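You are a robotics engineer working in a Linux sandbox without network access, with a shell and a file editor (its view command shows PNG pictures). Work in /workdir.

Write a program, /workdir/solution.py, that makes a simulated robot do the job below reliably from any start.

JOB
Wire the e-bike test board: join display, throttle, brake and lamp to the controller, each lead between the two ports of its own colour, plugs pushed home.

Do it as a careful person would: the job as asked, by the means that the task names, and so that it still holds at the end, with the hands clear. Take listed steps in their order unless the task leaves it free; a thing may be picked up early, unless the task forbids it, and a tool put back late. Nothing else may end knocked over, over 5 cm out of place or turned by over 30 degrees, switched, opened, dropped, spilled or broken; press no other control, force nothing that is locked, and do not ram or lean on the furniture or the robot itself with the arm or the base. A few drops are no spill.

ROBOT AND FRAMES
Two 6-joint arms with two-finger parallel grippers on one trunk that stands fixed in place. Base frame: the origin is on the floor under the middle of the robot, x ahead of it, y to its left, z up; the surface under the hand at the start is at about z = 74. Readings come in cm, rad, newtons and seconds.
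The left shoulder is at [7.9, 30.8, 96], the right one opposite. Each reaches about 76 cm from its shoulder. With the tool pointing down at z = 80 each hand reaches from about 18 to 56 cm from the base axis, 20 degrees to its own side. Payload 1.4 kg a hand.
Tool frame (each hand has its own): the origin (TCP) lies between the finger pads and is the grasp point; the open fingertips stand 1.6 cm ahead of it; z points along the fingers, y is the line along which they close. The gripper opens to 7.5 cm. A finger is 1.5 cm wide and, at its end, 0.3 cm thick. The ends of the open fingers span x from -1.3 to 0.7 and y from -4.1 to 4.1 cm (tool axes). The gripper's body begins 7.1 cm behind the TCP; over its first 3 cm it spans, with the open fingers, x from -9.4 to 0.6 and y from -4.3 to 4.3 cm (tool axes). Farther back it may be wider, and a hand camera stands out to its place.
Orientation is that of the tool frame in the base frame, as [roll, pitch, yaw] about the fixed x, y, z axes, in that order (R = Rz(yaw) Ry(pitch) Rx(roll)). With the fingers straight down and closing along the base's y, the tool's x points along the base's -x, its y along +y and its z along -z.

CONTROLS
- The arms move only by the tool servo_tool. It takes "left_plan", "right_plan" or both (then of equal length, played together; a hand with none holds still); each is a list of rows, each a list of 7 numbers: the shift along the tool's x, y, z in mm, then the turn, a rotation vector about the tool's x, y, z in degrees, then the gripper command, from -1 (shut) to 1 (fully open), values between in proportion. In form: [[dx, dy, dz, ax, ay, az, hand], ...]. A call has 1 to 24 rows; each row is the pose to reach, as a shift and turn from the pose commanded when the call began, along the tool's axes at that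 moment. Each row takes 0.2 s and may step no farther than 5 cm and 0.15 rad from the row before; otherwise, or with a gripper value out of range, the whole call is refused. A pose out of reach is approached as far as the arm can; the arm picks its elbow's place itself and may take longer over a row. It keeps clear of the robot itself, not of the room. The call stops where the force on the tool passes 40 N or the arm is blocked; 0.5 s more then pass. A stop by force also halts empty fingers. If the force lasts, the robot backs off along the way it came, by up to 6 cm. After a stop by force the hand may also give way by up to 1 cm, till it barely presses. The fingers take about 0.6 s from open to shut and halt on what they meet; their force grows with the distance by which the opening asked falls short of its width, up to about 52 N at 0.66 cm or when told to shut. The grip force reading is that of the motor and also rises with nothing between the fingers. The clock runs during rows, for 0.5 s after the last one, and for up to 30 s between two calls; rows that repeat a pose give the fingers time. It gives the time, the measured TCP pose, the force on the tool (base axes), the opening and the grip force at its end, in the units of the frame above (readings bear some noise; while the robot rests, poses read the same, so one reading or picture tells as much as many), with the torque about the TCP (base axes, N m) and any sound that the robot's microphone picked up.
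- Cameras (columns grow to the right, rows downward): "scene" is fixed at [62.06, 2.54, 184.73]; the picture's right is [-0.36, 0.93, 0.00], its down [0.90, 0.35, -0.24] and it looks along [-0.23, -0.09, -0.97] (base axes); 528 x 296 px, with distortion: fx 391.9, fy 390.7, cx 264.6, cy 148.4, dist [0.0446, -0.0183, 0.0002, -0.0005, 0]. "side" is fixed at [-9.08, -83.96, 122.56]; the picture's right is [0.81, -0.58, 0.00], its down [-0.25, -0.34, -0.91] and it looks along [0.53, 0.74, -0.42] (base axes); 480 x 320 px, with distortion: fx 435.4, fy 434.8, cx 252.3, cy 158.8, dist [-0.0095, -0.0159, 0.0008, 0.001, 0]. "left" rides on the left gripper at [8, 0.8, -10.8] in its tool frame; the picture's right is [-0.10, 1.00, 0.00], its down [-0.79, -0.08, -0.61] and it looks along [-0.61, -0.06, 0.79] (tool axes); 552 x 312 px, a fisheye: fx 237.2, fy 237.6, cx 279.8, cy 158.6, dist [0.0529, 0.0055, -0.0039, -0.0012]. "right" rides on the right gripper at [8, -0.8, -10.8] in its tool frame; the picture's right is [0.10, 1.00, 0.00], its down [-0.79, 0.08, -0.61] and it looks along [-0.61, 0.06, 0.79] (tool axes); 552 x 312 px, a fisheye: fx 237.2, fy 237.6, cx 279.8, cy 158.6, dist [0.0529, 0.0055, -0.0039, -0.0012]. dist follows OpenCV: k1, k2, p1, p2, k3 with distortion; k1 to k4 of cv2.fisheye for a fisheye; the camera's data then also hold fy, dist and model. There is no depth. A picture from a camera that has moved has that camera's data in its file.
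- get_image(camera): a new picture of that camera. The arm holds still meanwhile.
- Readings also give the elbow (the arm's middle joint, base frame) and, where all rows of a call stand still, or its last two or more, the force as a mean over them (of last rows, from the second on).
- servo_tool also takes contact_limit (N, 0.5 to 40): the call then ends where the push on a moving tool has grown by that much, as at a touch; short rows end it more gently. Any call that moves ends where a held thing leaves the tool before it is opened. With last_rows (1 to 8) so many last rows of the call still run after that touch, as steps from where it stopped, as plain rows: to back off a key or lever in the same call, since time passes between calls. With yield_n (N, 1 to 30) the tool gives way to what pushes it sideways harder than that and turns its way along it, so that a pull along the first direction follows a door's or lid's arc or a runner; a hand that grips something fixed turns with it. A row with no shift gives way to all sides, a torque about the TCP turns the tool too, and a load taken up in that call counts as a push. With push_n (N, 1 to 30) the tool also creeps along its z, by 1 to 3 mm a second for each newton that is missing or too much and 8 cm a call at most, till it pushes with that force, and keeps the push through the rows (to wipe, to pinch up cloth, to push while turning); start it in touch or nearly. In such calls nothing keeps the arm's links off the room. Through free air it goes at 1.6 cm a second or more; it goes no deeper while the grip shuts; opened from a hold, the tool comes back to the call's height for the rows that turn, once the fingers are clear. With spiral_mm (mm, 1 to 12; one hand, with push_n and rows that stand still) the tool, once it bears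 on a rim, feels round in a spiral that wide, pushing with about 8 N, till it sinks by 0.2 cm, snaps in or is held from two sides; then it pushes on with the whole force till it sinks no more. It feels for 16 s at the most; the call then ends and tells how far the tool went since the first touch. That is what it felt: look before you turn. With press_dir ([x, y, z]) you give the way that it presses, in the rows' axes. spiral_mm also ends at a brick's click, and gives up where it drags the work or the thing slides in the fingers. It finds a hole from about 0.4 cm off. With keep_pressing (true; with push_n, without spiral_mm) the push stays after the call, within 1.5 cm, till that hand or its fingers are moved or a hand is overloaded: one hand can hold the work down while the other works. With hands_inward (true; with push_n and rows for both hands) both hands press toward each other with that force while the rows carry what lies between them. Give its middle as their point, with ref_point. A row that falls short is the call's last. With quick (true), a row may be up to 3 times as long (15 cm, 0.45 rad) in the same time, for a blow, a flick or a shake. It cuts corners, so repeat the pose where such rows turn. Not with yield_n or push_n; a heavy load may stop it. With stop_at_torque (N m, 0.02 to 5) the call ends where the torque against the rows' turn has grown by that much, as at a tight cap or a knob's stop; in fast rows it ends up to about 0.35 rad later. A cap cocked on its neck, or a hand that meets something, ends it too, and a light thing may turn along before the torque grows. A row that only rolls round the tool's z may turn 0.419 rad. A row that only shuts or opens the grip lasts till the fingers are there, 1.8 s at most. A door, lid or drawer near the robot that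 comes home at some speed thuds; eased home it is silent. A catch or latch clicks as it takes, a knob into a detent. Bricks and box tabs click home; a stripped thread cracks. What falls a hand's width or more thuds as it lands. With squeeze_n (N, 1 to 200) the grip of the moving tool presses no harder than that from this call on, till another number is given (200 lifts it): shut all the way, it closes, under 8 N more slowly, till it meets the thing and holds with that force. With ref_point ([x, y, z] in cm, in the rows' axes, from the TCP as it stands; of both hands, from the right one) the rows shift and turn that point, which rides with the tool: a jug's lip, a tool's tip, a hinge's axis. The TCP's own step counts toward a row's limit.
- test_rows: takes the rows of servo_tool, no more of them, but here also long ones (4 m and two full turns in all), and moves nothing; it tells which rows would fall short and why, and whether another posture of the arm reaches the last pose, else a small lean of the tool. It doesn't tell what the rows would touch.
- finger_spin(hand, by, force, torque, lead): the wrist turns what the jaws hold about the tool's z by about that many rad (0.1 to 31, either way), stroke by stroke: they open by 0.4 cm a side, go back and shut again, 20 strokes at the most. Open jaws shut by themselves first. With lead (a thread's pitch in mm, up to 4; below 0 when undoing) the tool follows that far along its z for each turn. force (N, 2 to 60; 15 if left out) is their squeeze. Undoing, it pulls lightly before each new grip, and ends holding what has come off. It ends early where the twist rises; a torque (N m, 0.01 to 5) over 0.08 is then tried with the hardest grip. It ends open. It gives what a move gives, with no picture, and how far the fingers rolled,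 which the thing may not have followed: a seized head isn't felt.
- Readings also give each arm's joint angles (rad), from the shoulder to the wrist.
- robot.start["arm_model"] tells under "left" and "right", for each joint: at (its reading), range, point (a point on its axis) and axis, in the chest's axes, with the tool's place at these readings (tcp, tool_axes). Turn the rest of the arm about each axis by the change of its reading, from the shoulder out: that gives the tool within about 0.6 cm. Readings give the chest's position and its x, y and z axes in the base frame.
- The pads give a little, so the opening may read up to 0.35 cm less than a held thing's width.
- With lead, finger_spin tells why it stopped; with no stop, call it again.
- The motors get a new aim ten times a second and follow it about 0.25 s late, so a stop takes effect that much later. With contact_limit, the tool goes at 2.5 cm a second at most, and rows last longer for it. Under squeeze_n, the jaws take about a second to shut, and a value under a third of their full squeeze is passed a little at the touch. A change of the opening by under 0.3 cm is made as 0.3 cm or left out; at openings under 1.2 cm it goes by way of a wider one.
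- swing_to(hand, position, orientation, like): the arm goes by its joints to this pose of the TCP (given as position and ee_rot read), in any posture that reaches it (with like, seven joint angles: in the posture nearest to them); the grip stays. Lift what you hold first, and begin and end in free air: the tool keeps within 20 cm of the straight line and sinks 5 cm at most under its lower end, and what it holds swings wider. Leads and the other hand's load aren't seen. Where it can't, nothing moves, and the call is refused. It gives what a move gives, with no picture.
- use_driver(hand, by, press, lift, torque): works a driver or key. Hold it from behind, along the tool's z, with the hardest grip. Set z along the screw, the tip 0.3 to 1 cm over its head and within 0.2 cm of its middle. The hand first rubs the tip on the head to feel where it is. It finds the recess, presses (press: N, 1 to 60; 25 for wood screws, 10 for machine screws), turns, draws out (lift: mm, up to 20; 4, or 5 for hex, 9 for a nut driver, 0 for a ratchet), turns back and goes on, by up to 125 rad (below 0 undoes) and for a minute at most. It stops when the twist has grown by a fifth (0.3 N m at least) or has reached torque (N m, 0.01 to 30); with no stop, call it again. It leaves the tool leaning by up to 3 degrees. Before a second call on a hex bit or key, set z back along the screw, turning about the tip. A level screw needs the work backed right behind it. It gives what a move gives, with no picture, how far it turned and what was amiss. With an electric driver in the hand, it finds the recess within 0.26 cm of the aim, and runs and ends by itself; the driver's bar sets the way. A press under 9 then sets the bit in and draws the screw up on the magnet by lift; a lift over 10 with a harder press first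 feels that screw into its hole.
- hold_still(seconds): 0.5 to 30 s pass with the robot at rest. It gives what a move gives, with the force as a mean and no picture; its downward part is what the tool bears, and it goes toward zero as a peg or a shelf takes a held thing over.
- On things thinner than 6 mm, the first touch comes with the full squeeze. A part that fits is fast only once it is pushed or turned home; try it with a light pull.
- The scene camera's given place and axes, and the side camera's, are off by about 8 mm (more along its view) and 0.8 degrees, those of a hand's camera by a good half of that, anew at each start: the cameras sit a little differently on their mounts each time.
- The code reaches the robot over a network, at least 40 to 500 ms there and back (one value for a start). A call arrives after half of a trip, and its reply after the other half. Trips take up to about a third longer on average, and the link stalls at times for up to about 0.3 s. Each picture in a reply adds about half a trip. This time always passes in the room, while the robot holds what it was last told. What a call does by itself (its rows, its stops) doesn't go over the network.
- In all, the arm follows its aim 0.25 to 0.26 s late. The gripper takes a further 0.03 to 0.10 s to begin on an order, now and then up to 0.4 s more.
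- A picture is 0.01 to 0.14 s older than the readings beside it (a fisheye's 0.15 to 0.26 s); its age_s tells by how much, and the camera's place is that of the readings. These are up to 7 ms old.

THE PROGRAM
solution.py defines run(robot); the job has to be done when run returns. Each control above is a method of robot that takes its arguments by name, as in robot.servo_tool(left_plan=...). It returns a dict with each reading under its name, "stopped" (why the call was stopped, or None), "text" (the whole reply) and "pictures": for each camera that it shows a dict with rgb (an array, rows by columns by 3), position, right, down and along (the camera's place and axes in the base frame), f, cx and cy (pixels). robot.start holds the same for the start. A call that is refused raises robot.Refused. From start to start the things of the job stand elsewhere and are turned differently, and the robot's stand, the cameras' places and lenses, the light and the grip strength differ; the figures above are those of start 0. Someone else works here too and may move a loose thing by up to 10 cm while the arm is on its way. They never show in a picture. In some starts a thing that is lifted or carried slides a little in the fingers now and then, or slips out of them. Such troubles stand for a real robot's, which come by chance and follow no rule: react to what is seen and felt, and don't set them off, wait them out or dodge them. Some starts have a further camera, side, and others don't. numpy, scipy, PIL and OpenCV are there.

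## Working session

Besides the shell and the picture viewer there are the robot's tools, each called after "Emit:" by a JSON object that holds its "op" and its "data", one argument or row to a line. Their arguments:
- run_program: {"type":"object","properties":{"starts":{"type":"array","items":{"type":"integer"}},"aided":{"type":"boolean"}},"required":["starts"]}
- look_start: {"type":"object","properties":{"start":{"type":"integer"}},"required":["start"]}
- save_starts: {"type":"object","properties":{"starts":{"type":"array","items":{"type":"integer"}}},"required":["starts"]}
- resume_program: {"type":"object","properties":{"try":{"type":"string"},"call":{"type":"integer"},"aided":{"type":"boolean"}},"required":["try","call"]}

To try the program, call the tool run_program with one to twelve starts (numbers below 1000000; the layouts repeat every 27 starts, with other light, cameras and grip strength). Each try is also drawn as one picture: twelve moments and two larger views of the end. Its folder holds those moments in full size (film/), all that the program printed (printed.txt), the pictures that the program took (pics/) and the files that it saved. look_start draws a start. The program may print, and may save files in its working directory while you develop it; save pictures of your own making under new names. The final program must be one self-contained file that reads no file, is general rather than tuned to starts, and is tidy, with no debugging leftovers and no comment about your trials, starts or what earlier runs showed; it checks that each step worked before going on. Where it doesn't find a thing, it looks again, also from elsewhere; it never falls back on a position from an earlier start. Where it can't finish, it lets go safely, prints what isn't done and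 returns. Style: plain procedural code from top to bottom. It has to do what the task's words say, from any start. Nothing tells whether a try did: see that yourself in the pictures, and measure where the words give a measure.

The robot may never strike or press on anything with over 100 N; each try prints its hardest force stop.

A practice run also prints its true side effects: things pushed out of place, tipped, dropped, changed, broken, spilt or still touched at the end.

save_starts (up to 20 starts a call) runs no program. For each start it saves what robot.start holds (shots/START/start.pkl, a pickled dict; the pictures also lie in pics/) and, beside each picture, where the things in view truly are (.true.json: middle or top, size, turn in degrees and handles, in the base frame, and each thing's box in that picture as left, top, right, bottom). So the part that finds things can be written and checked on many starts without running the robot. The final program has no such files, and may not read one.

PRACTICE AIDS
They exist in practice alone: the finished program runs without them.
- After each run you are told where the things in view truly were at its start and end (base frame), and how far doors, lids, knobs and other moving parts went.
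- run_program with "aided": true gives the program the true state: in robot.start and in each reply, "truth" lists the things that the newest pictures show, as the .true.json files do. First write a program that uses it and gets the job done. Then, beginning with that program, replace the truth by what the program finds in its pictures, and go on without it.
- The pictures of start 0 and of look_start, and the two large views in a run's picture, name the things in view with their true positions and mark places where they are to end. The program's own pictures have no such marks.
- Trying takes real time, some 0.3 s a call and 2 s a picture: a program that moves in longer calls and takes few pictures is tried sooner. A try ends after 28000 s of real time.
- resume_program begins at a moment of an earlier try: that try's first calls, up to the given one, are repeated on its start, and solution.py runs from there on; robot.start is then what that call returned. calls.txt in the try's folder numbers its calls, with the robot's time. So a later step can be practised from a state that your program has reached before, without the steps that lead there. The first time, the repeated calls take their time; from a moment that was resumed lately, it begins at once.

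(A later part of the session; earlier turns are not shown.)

Emit:
{"op": "run_program", "data": {
  "starts": [5,10,21,2,7,13],
  "aided": true
}}

```text
start 5: the program ran to its end; ended at 831 s after 490 calls; force stops 0; side effects: none; picture: runs/029_start5/film.png
truly, at the start (base frame, cm): green lead middle [39.4, 20.8, 75.5]; green plug middle [42.6, 31.2, 75.9], turned 0.0 degrees; green plug middle [36.1, 31.2, 75.9], turned 0.0 degrees; yellow lead middle [39.5, -1.7, 75.5]; yellow plug middle [42.7, 8.7, 75.9], turned 0.0 degrees; yellow plug middle [36.2, 8.7, 75.9], turned 0.0 degrees; red lead middle [39.7, -17.7, 75.5]; red plug middle [43.0, -28.0, 75.9], turned -180.0 degrees; red plug middle [36.5, -28.0, 75.9], turned -180.0 degrees; blue lead middle [39.8, -40.1, 75.5]; blue plug middle [43.1, -50.5, 75.9], turned -180.0 degrees; blue plug middle [36.6, -50.5, 75.9], turned -180.0 degrees; e-bike test board middle [38.9, -9.6, 81.9], turned -90.0 degrees; derailleur leaflet middle [68.9, -33.0, 87.3], turned -90.0 degrees
truly, at the end (base frame, cm): green lead middle [39.2, 13.1, 77.5]; green plug middle [45.6, 1.5, 78.2], turned -90.0 degrees; green plug middle [45.4, 24.8, 78.2], turned -88.0 degrees; yellow lead middle [36.3, 3.5, 76.4]; yellow plug middle [45.6, -5.8, 78.2], turned -91.0 degrees; yellow plug middle [45.5, 12.8, 78.1], turned -89.0 degrees; red lead middle [37.8, -21.6, 77.7]; red plug middle [45.7, -13.3, 78.2], turned -89.0 degrees; red plug middle [45.8, -32.1, 78.2], turned 90.0 degrees; blue lead middle [39.8, -32.6, 77.4]; blue plug middle [45.7, -20.7, 78.2], turned -89.0 degrees; blue plug middle [45.9, -44.2, 78.2], turned 93.0 degrees; e-bike test board middle [38.8, -9.6, 81.9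], turned -90.0 degrees; derailleur leaflet middle [68.9, -33.0, 87.3], turned -90.0 degrees; carton leaflet middle [68.9, 13.0, 87.3], turned -90.0 degrees
done [6, 5, 7, 4, 3, 1, 2, 0]

start 10: the program ran to its end; ended at 768 s after 451 calls; force stops 1, the hardest at 40 N; side effects: none; picture: runs/029_start10/film.png
truly, at the start (base frame, cm): green lead middle [48.3, 24.8, 75.5]; green plug middle [51.9, 35.2, 75.9], turned -2.0 degrees; green plug middle [45.4, 35.4, 75.9], turned -2.0 degrees; yellow lead middle [47.6, 2.4, 75.5]; yellow plug middle [51.2, 12.7, 75.9], turned -2.0 degrees; yellow plug middle [44.7, 12.9, 75.9], turned -2.0 degrees; red lead middle [47.1, -13.6, 75.5]; red plug middle [50.0, -24.1, 75.9], turned 178.0 degrees; red plug middle [43.5, -23.9, 75.9], turned 178.0 degrees; blue lead middle [46.4, -36.0, 75.5]; blue plug middle [49.3, -46.6, 75.9], turned 178.0 degrees; blue plug middle [42.8, -46.4, 75.9], turned 178.0 degrees; e-bike test board middle [46.6, -5.6, 81.9], turned -92.0 degrees
truly, at the end (base frame, cm): green lead middle [47.9, 17.3, 77.4]; green plug middle [53.8, 5.4, 78.2], turned -93.0 degrees; green plug middle [54.5, 28.7, 78.2], turned -91.0 degrees; yellow lead middle [44.5, 7.6, 76.4]; yellow plug middle [53.5, -2.0, 78.2], turned -93.0 degrees; yellow plug middle [54.1, 16.7, 78.1], turned -90.0 degrees; red lead middle [45.3, -17.4, 77.5]; red plug middle [53.3, -9.5, 78.2], turned -91.0 degrees; red plug middle [52.7, -28.2, 78.2], turned 87.0 degrees; blue lead middle [46.3, -28.2, 77.1]; blue plug middle [53.1, -16.9, 78.2], turned -92.0 degrees; blue plug middle [52.3, -40.3, 78.2], turned -91.0 degrees; e-bike test board middle [46.5, -5.6, 81.9], turned -92.0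 degrees; carton leaflet middle [78.9, 18.0, 87.3], turned -90.0 degrees
done [6, 5, 7, 4, 3, 1, 2, 0]

start 21: the program ran to its end; ended at 744 s after 422 calls; force stops 0; side effects: none; picture: runs/029_start21/film.png
truly, at the start (base frame, cm): green lead middle [37.2, 31.6, 75.5]; green plug middle [40.0, 42.2, 75.9], turned 3.0 degrees; green plug middle [33.5, 41.9, 75.9], turned 3.0 degrees; yellow lead middle [38.3, 9.2, 75.5]; yellow plug middle [41.0, 19.7, 75.9], turned 3.0 degrees; yellow plug middle [34.5, 19.4, 75.9], turned 3.0 degrees; red lead middle [39.1, -6.8, 75.5]; red plug middle [42.8, -17.0, 75.9], turned -177.0 degrees; red plug middle [36.3, -17.3, 75.9], turned -177.0 degrees; blue lead middle [40.1, -29.2, 75.5]; blue plug middle [43.8, -39.4, 75.9], turned -177.0 degrees; blue plug middle [37.3, -39.7, 75.9], turned -177.0 degrees; e-bike test board middle [37.9, 1.2, 81.9], turned -87.0 degrees; derailleur leaflet middle [68.9, -23.0, 87.3], turned -90.0 degrees
truly, at the end (base frame, cm): green lead middle [37.5, 24.0, 77.4]; green plug middle [44.2, 12.6, 78.2], turned -88.0 degrees; green plug middle [43.1, 35.9, 78.2], turned -86.0 degrees; yellow lead middle [34.8, 14.1, 76.5]; yellow plug middle [44.5, 5.2, 78.2], turned -88.0 degrees; yellow plug middle [43.6, 23.9, 78.1], turned -86.0 degrees; red lead middle [37.2, -10.7, 77.5]; red plug middle [44.9, -2.2, 78.2], turned -86.0 degrees; red plug middle [45.8, -20.9, 78.2], turned 92.0 degrees; blue lead middle [39.5, -21.4, 77.2]; blue plug middle [45.3, -9.6, 78.2], turned -87.0 degrees; blue plug middle [46.3, -33.0, 78.2], turned -88.0 degrees; e-bike test board middle [37.9, 1.2, 81.9], turned -87.0 degrees; derailleur leaflet middle [68.9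, -23.0, 87.3], turned -90.0 degrees; carton leaflet middle [68.9, 23.0, 87.3], turned -90.0 degrees
done [6, 5, 7, 4, 3, 1, 2, 0]

start 2: the program ran to its end; ended at 603 s after 434 calls; force stops 0; side effects: none; picture: runs/029_start2/film.png
truly, at the start (base frame, cm): green lead middle [43.7, 26.5, 75.5]; green plug middle [46.6, 37.0, 75.9], turned 2.0 degrees; green plug middle [40.1, 36.8, 75.9], turned 2.0 degrees; yellow lead middle [44.5, 4.0, 75.5]; yellow plug middle [47.4, 14.5, 75.9], turned 2.0 degrees; yellow plug middle [40.9, 14.3, 75.9], turned 2.0 degrees; red lead middle [45.0, -12.0, 75.5]; red plug middle [48.6, -22.2, 75.9], turned -178.0 degrees; red plug middle [42.1, -22.4, 75.9], turned -178.0 degrees; blue lead middle [45.8, -34.4, 75.5]; blue plug middle [49.4, -44.7, 75.9], turned -178.0 degrees; blue plug middle [42.9, -44.9, 75.9], turned -178.0 degrees; e-bike test board middle [44.0, -4.0, 81.9], turned -88.0 degrees; carton leaflet middle [73.9, 18.0, 87.3], turned -90.0 degrees
truly, at the end (base frame, cm): green lead middle [43.8, 18.9, 77.4]; green plug middle [50.4, 7.4, 78.2], turned -89.0 degrees; green plug middle [49.7, 30.7, 78.2], turned -87.0 degrees; yellow lead middle [41.1, 9.0, 76.4]; yellow plug middle [50.7, 0.0, 78.2], turned -89.0 degrees; yellow plug middle [50.0, 18.7, 78.1], turned -86.0 degrees; red lead middle [43.3, -15.8, 77.5]; red plug middle [51.0, -7.5, 78.2], turned -88.0 degrees; red plug middle [51.6, -26.2, 78.2], turned 91.0 degrees; blue lead middle [45.3, -26.7, 77.2]; blue plug middle [51.2, -14.9, 78.2], turned -88.0 degrees; blue plug middle [52.0, -38.3, 78.3], turned -90.0 degrees; derailleur leaflet middle [73.9, -28.0, 87.3], turned -90.0 degrees; e-bike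 test board middle [44.0, -4.0, 81.9], turned -88.0 degrees; carton leaflet middle [73.9, 18.0, 87.3], turned -90.0 degrees
done [6, 5, 7, 4, 3, 1, 2, 0]

start 7: the program ran to its end; ended at 684 s after 431 calls; force stops 0; side effects: none; picture: runs/029_start7/film.png
truly, at the start (base frame, cm): green lead middle [43.2, 25.7, 75.5]; green plug middle [46.3, 36.1, 75.9], turned 0.0 degrees; green plug middle [39.8, 36.1, 75.9], turned 0.0 degrees; yellow lead middle [43.2, 3.2, 75.5]; yellow plug middle [46.4, 13.6, 75.9], turned 0.0 degrees; yellow plug middle [39.9, 13.6, 75.9], turned 0.0 degrees; red lead middle [43.3, -12.8, 75.5]; red plug middle [46.6, -23.1, 75.9], turned -180.0 degrees; red plug middle [40.1, -23.1, 75.9], turned -180.0 degrees; blue lead middle [43.4, -35.2, 75.5]; blue plug middle [46.7, -45.6, 75.9], turned -180.0 degrees; blue plug middle [40.2, -45.6, 75.9], turned -180.0 degrees; e-bike test board middle [42.5, -4.8, 81.9], turned -90.0 degrees
truly, at the end (base frame, cm): green lead middle [42.9, 18.0, 77.4]; green plug middle [49.3, 6.4, 78.2], turned -90.0 degrees; green plug middle [49.2, 29.7, 78.2], turned -89.0 degrees; yellow lead middle [40.0, 8.2, 76.4]; yellow plug middle [49.3, -1.0, 78.2], turned -90.0 degrees; yellow plug middle [49.2, 17.7, 78.1], turned -87.0 degrees; red lead middle [41.3, -16.6, 77.5]; red plug middle [49.3, -8.5, 78.2], turned -89.0 degrees; red plug middle [49.4, -27.2, 78.2], turned 89.0 degrees; blue lead middle [43.1, -27.5, 77.2]; blue plug middle [49.3, -15.9, 78.2], turned -89.0 degrees; blue plug middle [49.4, -39.3, 78.3], turned -92.0 degrees; e-bike test board middle [42.4, -4.8, 81.9], turned -90.0 degrees; derailleur leaflet middle [73.9, -28.0, 87.3],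 turned -90.0 degrees; carton leaflet middle [73.9, 18.0, 87.3], turned -90.0 degrees
done [6, 5, 7, 4, 3, 1, 2, 0]

start 13: the program ran to its end; ended at 655 s after 428 calls; force stops 0; side effects: none; picture: runs/029_start13/film.png
truly, at the start (base frame, cm): green lead middle [45.1, 30.4, 75.5]; green plug middle [48.2, 40.9, 75.9], turned 1.0 degrees; green plug middle [41.7, 40.8, 75.9], turned 1.0 degrees; yellow lead middle [45.5, 8.0, 75.5]; yellow plug middle [48.5, 18.4, 75.9], turned 1.0 degrees; yellow plug middle [42.0, 18.3, 75.9], turned 1.0 degrees; red lead middle [45.8, -8.0, 75.5]; red plug middle [49.2, -18.4, 75.9], turned -179.0 degrees; red plug middle [42.7, -18.5, 75.9], turned -179.0 degrees; blue lead middle [46.1, -30.5, 75.5]; blue plug middle [49.5, -40.8, 75.9], turned -179.0 degrees; blue plug middle [43.0, -41.0, 75.9], turned -179.0 degrees; e-bike test board middle [44.9, 0.0, 81.9], turned -89.0 degrees
truly, at the end (base frame, cm): green lead middle [45.1, 22.8, 77.4]; green plug middle [51.5, 11.2, 78.2], turned -90.0 degrees; green plug middle [51.1, 34.5, 78.2], turned -88.0 degrees; yellow lead middle [42.1, 13.0, 76.5]; yellow plug middle [51.6, 3.8, 78.2], turned -90.0 degrees; yellow plug middle [51.3, 22.5, 78.1], turned -88.0 degrees; red lead middle [44.2, -11.9, 77.5]; red plug middle [51.7, -3.7, 78.2], turned -88.0 degrees; red plug middle [52.0, -22.4, 78.2], turned 90.0 degrees; blue lead middle [45.7, -22.8, 77.1]; blue plug middle [51.9, -11.0, 78.2], turned -89.0 degrees; blue plug middle [52.2, -34.5, 78.2], turned -89.0 degrees; derailleur leaflet middle [73.9, -23.0, 87.3], turned -90.0 degrees; e-bike test board middle [44.8, -0.1, 81.9], turned -89.0 degrees; carton leaflet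 middle [73.9, 23.0, 87.3], turned -90.0 degrees
done [6, 5, 7, 4, 3, 1, 2, 0]
```

View /workdir/runs/029_start13/film.png

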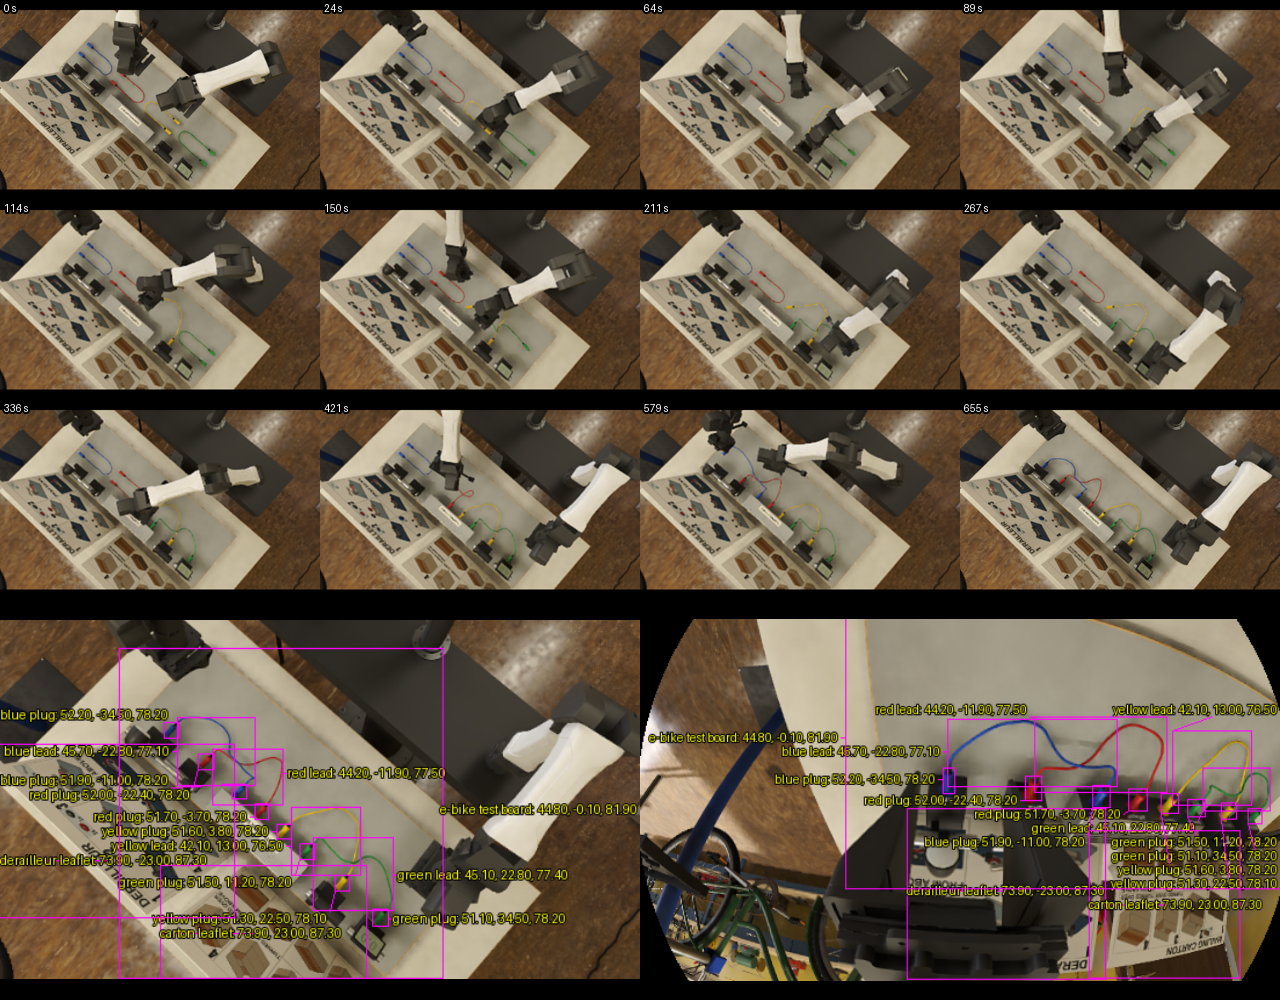

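```bash
cd /workdir && cat dev/p1_core.py
```

```text
"""Wire the e-bike test board: every lead goes between the two ports of its own colour.

The hand cameras do all the measuring.  The coloured ports are the landmarks from which each arm learns
where its hand truly is; plugs are found by fitting their outline.  Lengths are in cm, angles in rad unless
a name says otherwise.  Most poses are in the board frame: origin in the middle of the board's top, x toward
the ports, y to the left, z up.
"""
import cv2
import numpy as np
from scipy.ndimage import map_coordinates
from scipy.spatial import cKDTree
from scipy.spatial.transform import Rotation

X, Y, Z = np.eye(3)

# ---- the board and its parts
BOARD_TOP = 75.2
BOARD_HALF = np.array([16.5, 45.0])
BOARD_THICKNESS = 1.2
FACE_X, BOX_TOP = 8.55, 6.0                 # the boxes that carry the ports
PARTS_X, PARTS_TOP = 11.2, 14.6             # the parts that stand on them
PORT_RADIUS = 1.3
PORT_COLOURS = ["blue", "red", "blue", "red", "yellow", "green", "yellow", "green"]
PORTS = np.array([[FACE_X, y, 3.0] for y in (-34.6, -22.6, -11.13, -3.71, 3.71, 11.13, 22.6, 34.6)])
LEADS = {"display": (5, 7), "throttle": (4, 6), "brake": (3, 1), "lamp": (2, 0)}    # controller's port, own port
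# The leads are finished in the order above.  The display's lead comes to lie across the throttle's, so before that
# one throttle plug goes in and the other is laid ready at its port.
PORT_ORDER = {"left": (6, 5, 7, 4), "right": (3, 1, 2, 0)}
LAY_READY_AFTER = {6: 4}
FLUSH = 0.2                                 # a plug that is home is seen to stand out by less than this
PUSHES = (3, 6, 9, 12, 15, 18, 21, 24, 27, 32)      # N
LEAD_SPAN = 29.0                            # farthest that a lead's two ends are taken apart

# ---- a plug, along its axis from the middle of its coloured body
BODY_HALF = 1.6
BODY_RADII = [0.75, 0.72, 0.65, 0.64, 0.66, 0.72, 0.75]
PLUG_RADIUS = 0.75
PIN_END = 2.6
SLEEVE_END = -2.6

# ---- the robot
JOINTS = [0, 1, 3, 4, 5, 6]
STIFFNESS = np.array([80.0, 80.0, 80.0, 10.0, 10.0, 10.0])      # N m per rad
FRICTION_LAG = np.radians([[0.55, 1.1, 0.55, 1.1, 0.85, 0.8], [-0.55, -1.25, -1.0, -1.05, -0.8, -0.85]])
FULL_GAP = 7.5
FINGERTIP = np.array([0.0, 0.0, 1.6])
BEAM_X, BEAM_TOP = 19.0, 86.0               # the robot's own body, in the base frame, with a margin
PLUG_TILT = 43                              # degrees; a steeper hand would meet the boxes when plugging in
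GRIP_BACK = 0.3                             # fingertips this far behind the middle of a plug
PLUG_GAP = (1.1, 1.55)                      # opening that reads as one plug and nothing else

# Errors that each arm learns: board x, y, z, turn; joint zeros; hand shift and turn; a passing shift and turn.
BOARD, ZEROS, OFFSET, PASSING = slice(0, 4), slice(4, 10), slice(10, 16), slice(16, 22)
SPREAD = np.r_[20, 20, 0.4, 0.3, [0.015] * 3, [0.025] * 3, [0.4] * 3, [0.015] * 3, [0.1] * 3, [0.005] * 3]

# First and last hue in degrees, least saturation, least saturation times value.
COLOUR_RANGES = {"red": (-28, 14, 0.45, 35), "yellow": (36, 64, 0.42, 45),
                 "green": (78, 175, 0.35, 22), "blue": (205, 255, 0.35, 32)}
CHROMA = {"red": (1, -0.5, -0.5), "yellow": (0.5, 0.5, -1), "green": (-0.7, 1, -0.3), "blue": (-0.6, -0.4, 1)}
ANGLES = np.linspace(0, 2 * np.pi, 32, endpoint=False)
RING = np.stack([0 * ANGLES, np.cos(ANGLES), np.sin(ANGLES)], 1)
#dev{
import pickle, time
np.set_printoptions(precision=2, suppress=True, linewidth=200)
DEV = dict(log=[], n=0, truth=None, file=None, t=0)
def note(*a):
    if DEV['file'] is None: DEV['file'] = open('notes.txt', 'w')
    print('[%d %.0f]' % (DEV['n'], DEV['t']), *a, file=DEV['file'], flush=True)
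def record(kind, arm, r, **k):
    DEV['n'] += 1
    DEV['t'] = r.get('time_s', DEV['t'])
    if r.get('truth'): DEV['truth'] = r['truth']
    extra = [l for l in r.get('text', '').split('\n') if l.strip() and not l.startswith(('left_', 'right_', 'chest', 'time_s', 'left joints allow', 'right joints allow', 'stops so far'))]
    if extra and kind != 'pic': note('TEXT', extra)
    DEV['log'].append(dict(kind=kind, n=DEV['n'], hand=arm['name'], r={a: b for a, b in r.items() if a != 'pictures'}, **k))
def checkpoint(arm, plugged):
    arms = {a['name']: {k: v for k, v in a.items() if k not in ('robot', 'other')} for a in (arm, arm['other'])}
    pickle.dump((arms, list(plugged), DEV['n'], DEV.get('B')), open('ckpt_%d.pkl' % DEV['n'], 'wb'))
def truth_plugs(arm, colour):
    tr = DEV['truth']
    if not tr: return ''
    tr = tr['things'] if isinstance(tr, dict) else tr
    if 'B' not in DEV: return ''
    B, RB = DEV['B']
    return 'TRUE ' + ' '.join(str(RB.T @ (np.array(t['centre']) - B)) + '%s/%s' % (t.get('yaw'), t.get('tilt')) for t in tr if t['name'] == colour + ' plug')
#dev}


# ======================================================================== geometry

def unit(v):
    return v / np.linalg.norm(v, axis=-1, keepdims=True)


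def turn(vector):
    """Rotation matrix of a rotation vector."""
    return cv2.Rodrigues(np.asarray(vector, float))[0]


def turn_vector(matrix):
    return Rotation.from_matrix(matrix).as_rotvec()


def attitude(heading_deg, tilt_deg):
    """Hand facing a heading, its fingers tilted forward from straight down."""
    return turn(Z * np.radians(heading_deg)) @ turn(-Y * np.radians(tilt_deg)) @ np.diag([-1.0, 1.0, -1.0])


def heading_of(axis):
    return np.degrees(np.arctan2(axis[1], axis[0]))


def along(heading_deg):
    return turn(Z * np.radians(heading_deg)) @ X


def across(axis):
    """Two unit vectors square to an axis and to each other."""
    first = unit(np.cross(Y if abs(axis[1]) < 0.8 else X, axis))
    return first, np.cross(axis, first)


def refine(residuals, size, prior, rounds=6):
    """Robust Gauss-Newton from zero.  Residuals are in standard deviations; prior is an information matrix."""
    x = np.zeros(size)
    for _ in range(rounds):
        r = residuals(x)
        slopes = np.stack([(residuals(x + 1e-4 * step) - r) / 1e-4 for step in np.eye(size)], 1)
        weights = 1 / (1 + (r / max(1.0, 2 * np.median(np.abs(r)))) ** 2)
        information = slopes.T @ (slopes * weights[:, None]) + prior
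        x = x - np.linalg.solve(information, slopes.T @ (weights * r) + prior @ x)
    return x, information, residuals(x)


# ======================================================================== arms

def new_arm(robot, name):
    model = robot.start["arm_model"][name]
    chest = np.array(robot.start["chest position"])
    arm = {
        "robot": robot, "name": name, "side": 1 if name == "left" else -1,
        "zero": np.array(model["at"])[JOINTS], "limits": np.array(model["range"])[JOINTS].T,
        "points": np.array(model["point"])[JOINTS] + chest, "axes": unit(np.array(model["axis"])[JOINTS]),
        "tcp": model["tcp"] + chest, "tool": Rotation.from_matrix(np.array(model["tool_axes"]).T).as_matrix(),
        "joints": np.array(model["at"])[JOINTS], "aim": np.array(model["at"])[JOINTS],
        "lag": FRICTION_LAG.copy(), "opening": FULL_GAP, "gap": FULL_GAP,
        "snapped": False, "adrift": True, "rest": None, "laid": np.full(3, np.inf),
        "errors": np.zeros(22), "covariance": np.diag(SPREAD ** 2), "last_look": np.array(model["at"])[JOINTS],
    }
    picture = robot.start["pictures"][name]
    place, axes, _ = chain(arm, arm["joints"])
    camera_axes = Rotation.from_matrix(np.array([picture["right"], picture["down"], picture["along"]]).T)
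    arm["camera_place"] = axes.T @ (picture["position"] - place)
    arm["camera_axes"] = axes.T @ camera_axes.as_matrix()
    return arm


def chain(arm, joints):
    """TCP place, tool axes and Jacobian in the base frame, for an arm without errors."""
    axes, shift, points, pivots = np.eye(3), np.zeros(3), [], []
    for point, pivot, angle in zip(arm["points"], arm["axes"], joints - arm["zero"]):
        points.append(axes @ point + shift)
        pivots.append(axes @ pivot)
        step = turn(pivot * angle)
        shift = shift + axes @ (point - step @ point)
        axes = axes @ step
    place, pivots = axes @ arm["tcp"] + shift, np.array(pivots)
    return place, axes @ arm["tool"], np.vstack([np.cross(pivots, place - np.array(points)).T, pivots.T])


def hand_pose(arm, joints=None, errors=None):
    """True place and axes of the hand in the board frame."""
    joints = arm["joints"] if joints is None else joints
    errors = arm["errors"] if errors is None else errors
    place, axes, _ = chain(arm, joints + errors[ZEROS])
    offset, board = errors[OFFSET] + errors[PASSING], turn(Z * errors[3])
    return board.T @ (place + axes @ offset[:3] - errors[:3]), board.T @ axes @ turn(offset[3:])


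def from_base(arm, place, axes):
    """A pose of the base frame in the board frame."""
    board = turn(Z * arm["errors"][3])
    return board.T @ (place - arm["errors"][:3]), board.T @ axes


def to_base(arm, points):
    return points @ turn(Z * arm["errors"][3]).T + arm["errors"][:3]


def joints_for(arm, place, axes, joints):
    """Joint readings that bring the hand nearest to a pose in the board frame, and what is left over."""
    errors = arm["errors"]
    offset, board = errors[OFFSET] + errors[PASSING], turn(Z * errors[3])
    axes = board @ axes @ turn(-offset[3:])
    place = board @ place + errors[:3] - axes @ offset[:3]
    scale = np.array([1, 1, 1, 20, 20, 20.0])
    low, high = arm["limits"][0] + 0.03, arm["limits"][1] - 0.03
    low[2] = 0.3
    for _ in range(30):
        reached, turned, jacobian = chain(arm, joints + errors[ZEROS])
        miss = np.r_[place - reached, turn_vector(axes @ turned.T)] * scale
        if np.linalg.norm(miss) < 0.003:
            break
        jacobian = jacobian * scale[:, None]
        step = np.linalg.solve(jacobian.T @ jacobian + 0.5 * np.eye(6), jacobian.T @ miss)
        joints = np.clip(joints + step * min(1, 0.3 / np.abs(step).max()), low, high)
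    return joints, np.linalg.norm(miss)


def apart(arm, joints, other):
    """Distance and angle between the hand's poses at two sets of joint angles."""
    (place, axes, _), (other_place, other_axes, _) = chain(arm, joints), chain(arm, other)
    return np.linalg.norm(other_place - place), np.linalg.norm(turn_vector(axes.T @ other_axes))


def send(arm, aims):
    """Play a list of joint aims as servo rows.  Returns whether all of them were played."""
    poses = [arm["aim"]]
    for aim in aims:
        parts, last = 1, poses[-1]
        while True:
            steps = [last + (aim - last) * k / parts for k in range(parts + 1)]
            if all(np.all(np.array(apart(arm, *pair)) < [4.6, 0.14]) for pair in zip(steps, steps[1:])):
                break
            parts += 1
        poses += steps[1:]
    name, grip = arm["name"], float(np.clip(2 * arm["opening"] / FULL_GAP - 1, -1, 1))
    for first in range(1, len(poses), 24):
        start, start_axes, _ = chain(arm, arm["aim"])
        rows = []
        for aim in poses[first:first + 24]:
            place, axes, _ = chain(arm, aim)
            row = np.r_[start_axes.T @ (place - start) * 10, np.degrees(turn_vector(start_axes.T @ axes)), grip]
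            rows.append(row.tolist())
        try:
            reply = arm["robot"].servo_tool(**{name + "_plan": rows})
        except arm["robot"].Refused:
            note('ROWS REFUSED')  #dev
            return False
        take_readings(arm, reply)
        record('move', arm, reply, aim=aim)  #dev
        arm["adrift"] |= bool(reply["stopped"]) or "out of reach" in reply["text"]
        arm["aim"] = arm["joints"].copy() if reply["stopped"] else aim
        if reply["stopped"]:
            return False
    return True


def swing(arm, joints):
    """Go by the joints through free air.  After this the aim is known exactly again."""
    place, axes, _ = chain(arm, joints)
    try:
        reply = arm["robot"].swing_to(hand=arm["name"], position=place.tolist(), like=np.insert(joints, 2, 0).tolist(),
                                      orientation=Rotation.from_matrix(axes).as_euler("xyz").tolist())
    except arm["robot"].Refused:
        note('swing refused')  #dev
        return
    take_readings(arm, reply)
    record('swing', arm, reply, aim=joints)  #dev
    arm["adrift"] = bool(reply["stopped"])
    arm["aim"] = arm["joints"].copy() if reply["stopped"] else joints


def take_readings(arm, reply):
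    arm["force"] = np.array(reply[arm["name"] + "_force"])
    arm["snapped"] |= "snap" in reply["text"]
    arm["joints"] = np.array(reply[arm["name"] + "_joint angles"])[JOINTS]
    arm["gap"] = reply[arm["name"] + "_finger_gap"]


def move(arm, *poses, step=3.0, learn=True):
    """Go through poses (place, axes) in straight lines.

    Friction makes every joint stop short of its aim, so each is aimed ahead by its lag in the way that it
    turns.  At the end the aims go back to the middle of that play, where nothing creeps.
    """
    joints, aims, way = arm["joints"], [], np.zeros(6)
    place, axes = hand_pose(arm)
    for next_place, next_axes in poses:
        rotation = turn_vector(next_axes @ axes.T)
        parts = int(max(np.linalg.norm(next_place - place) / step, np.linalg.norm(rotation) / 0.1)) + 1
        for share in np.arange(1, parts + 1) / parts:
            target, _ = joints_for(arm, place + (next_place - place) * share, turn(rotation * share) @ axes, joints)
            way = np.where(np.abs(target - joints) > 0.0012, np.sign(target - joints), way)
            joints = target
            aims.append(joints + np.where(way == 0, arm["lag"].mean(0), np.where(way > 0, *arm["lag"])))
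        place, axes = next_place, next_axes
    if not send(arm, aims + [aims[-1]] * 2 + [joints + arm["lag"].mean(0)]):
        return False
    miss = np.linalg.norm(hand_pose(arm)[0] - place)
    if learn and miss < 1 and not arm["adrift"]:
        short = np.clip(joints - arm["joints"], -0.01, 0.01)
        arm["lag"] += 0.5 * short * np.array([way > 0, way < 0])
    if miss >= 2: note('FELL SHORT', arm['name'], hand_pose(arm)[0], place)  #dev
    return miss < 2


def set_opening(arm, opening):
    arm["opening"] = opening
    return send(arm, [arm["aim"]] * 4)


def spring(arm, joints, force, point):
    """How far to aim past some joint angles so that a point of the hand bears on the work with a force."""
    _, axes, jacobian = chain(arm, joints)
    force = turn(Z * arm["errors"][3]) @ force
    return jacobian.T @ np.r_[force, np.cross(axes @ point, force)] / 100 / STIFFNESS


def bearable(arm, joints, offset):
    """The share of an aim's offset that the arm keeps up without counting as blocked."""
    distance, angle = apart(arm, joints, joints + offset)
    return min(1, 17 / distance, 0.58 / angle)
```

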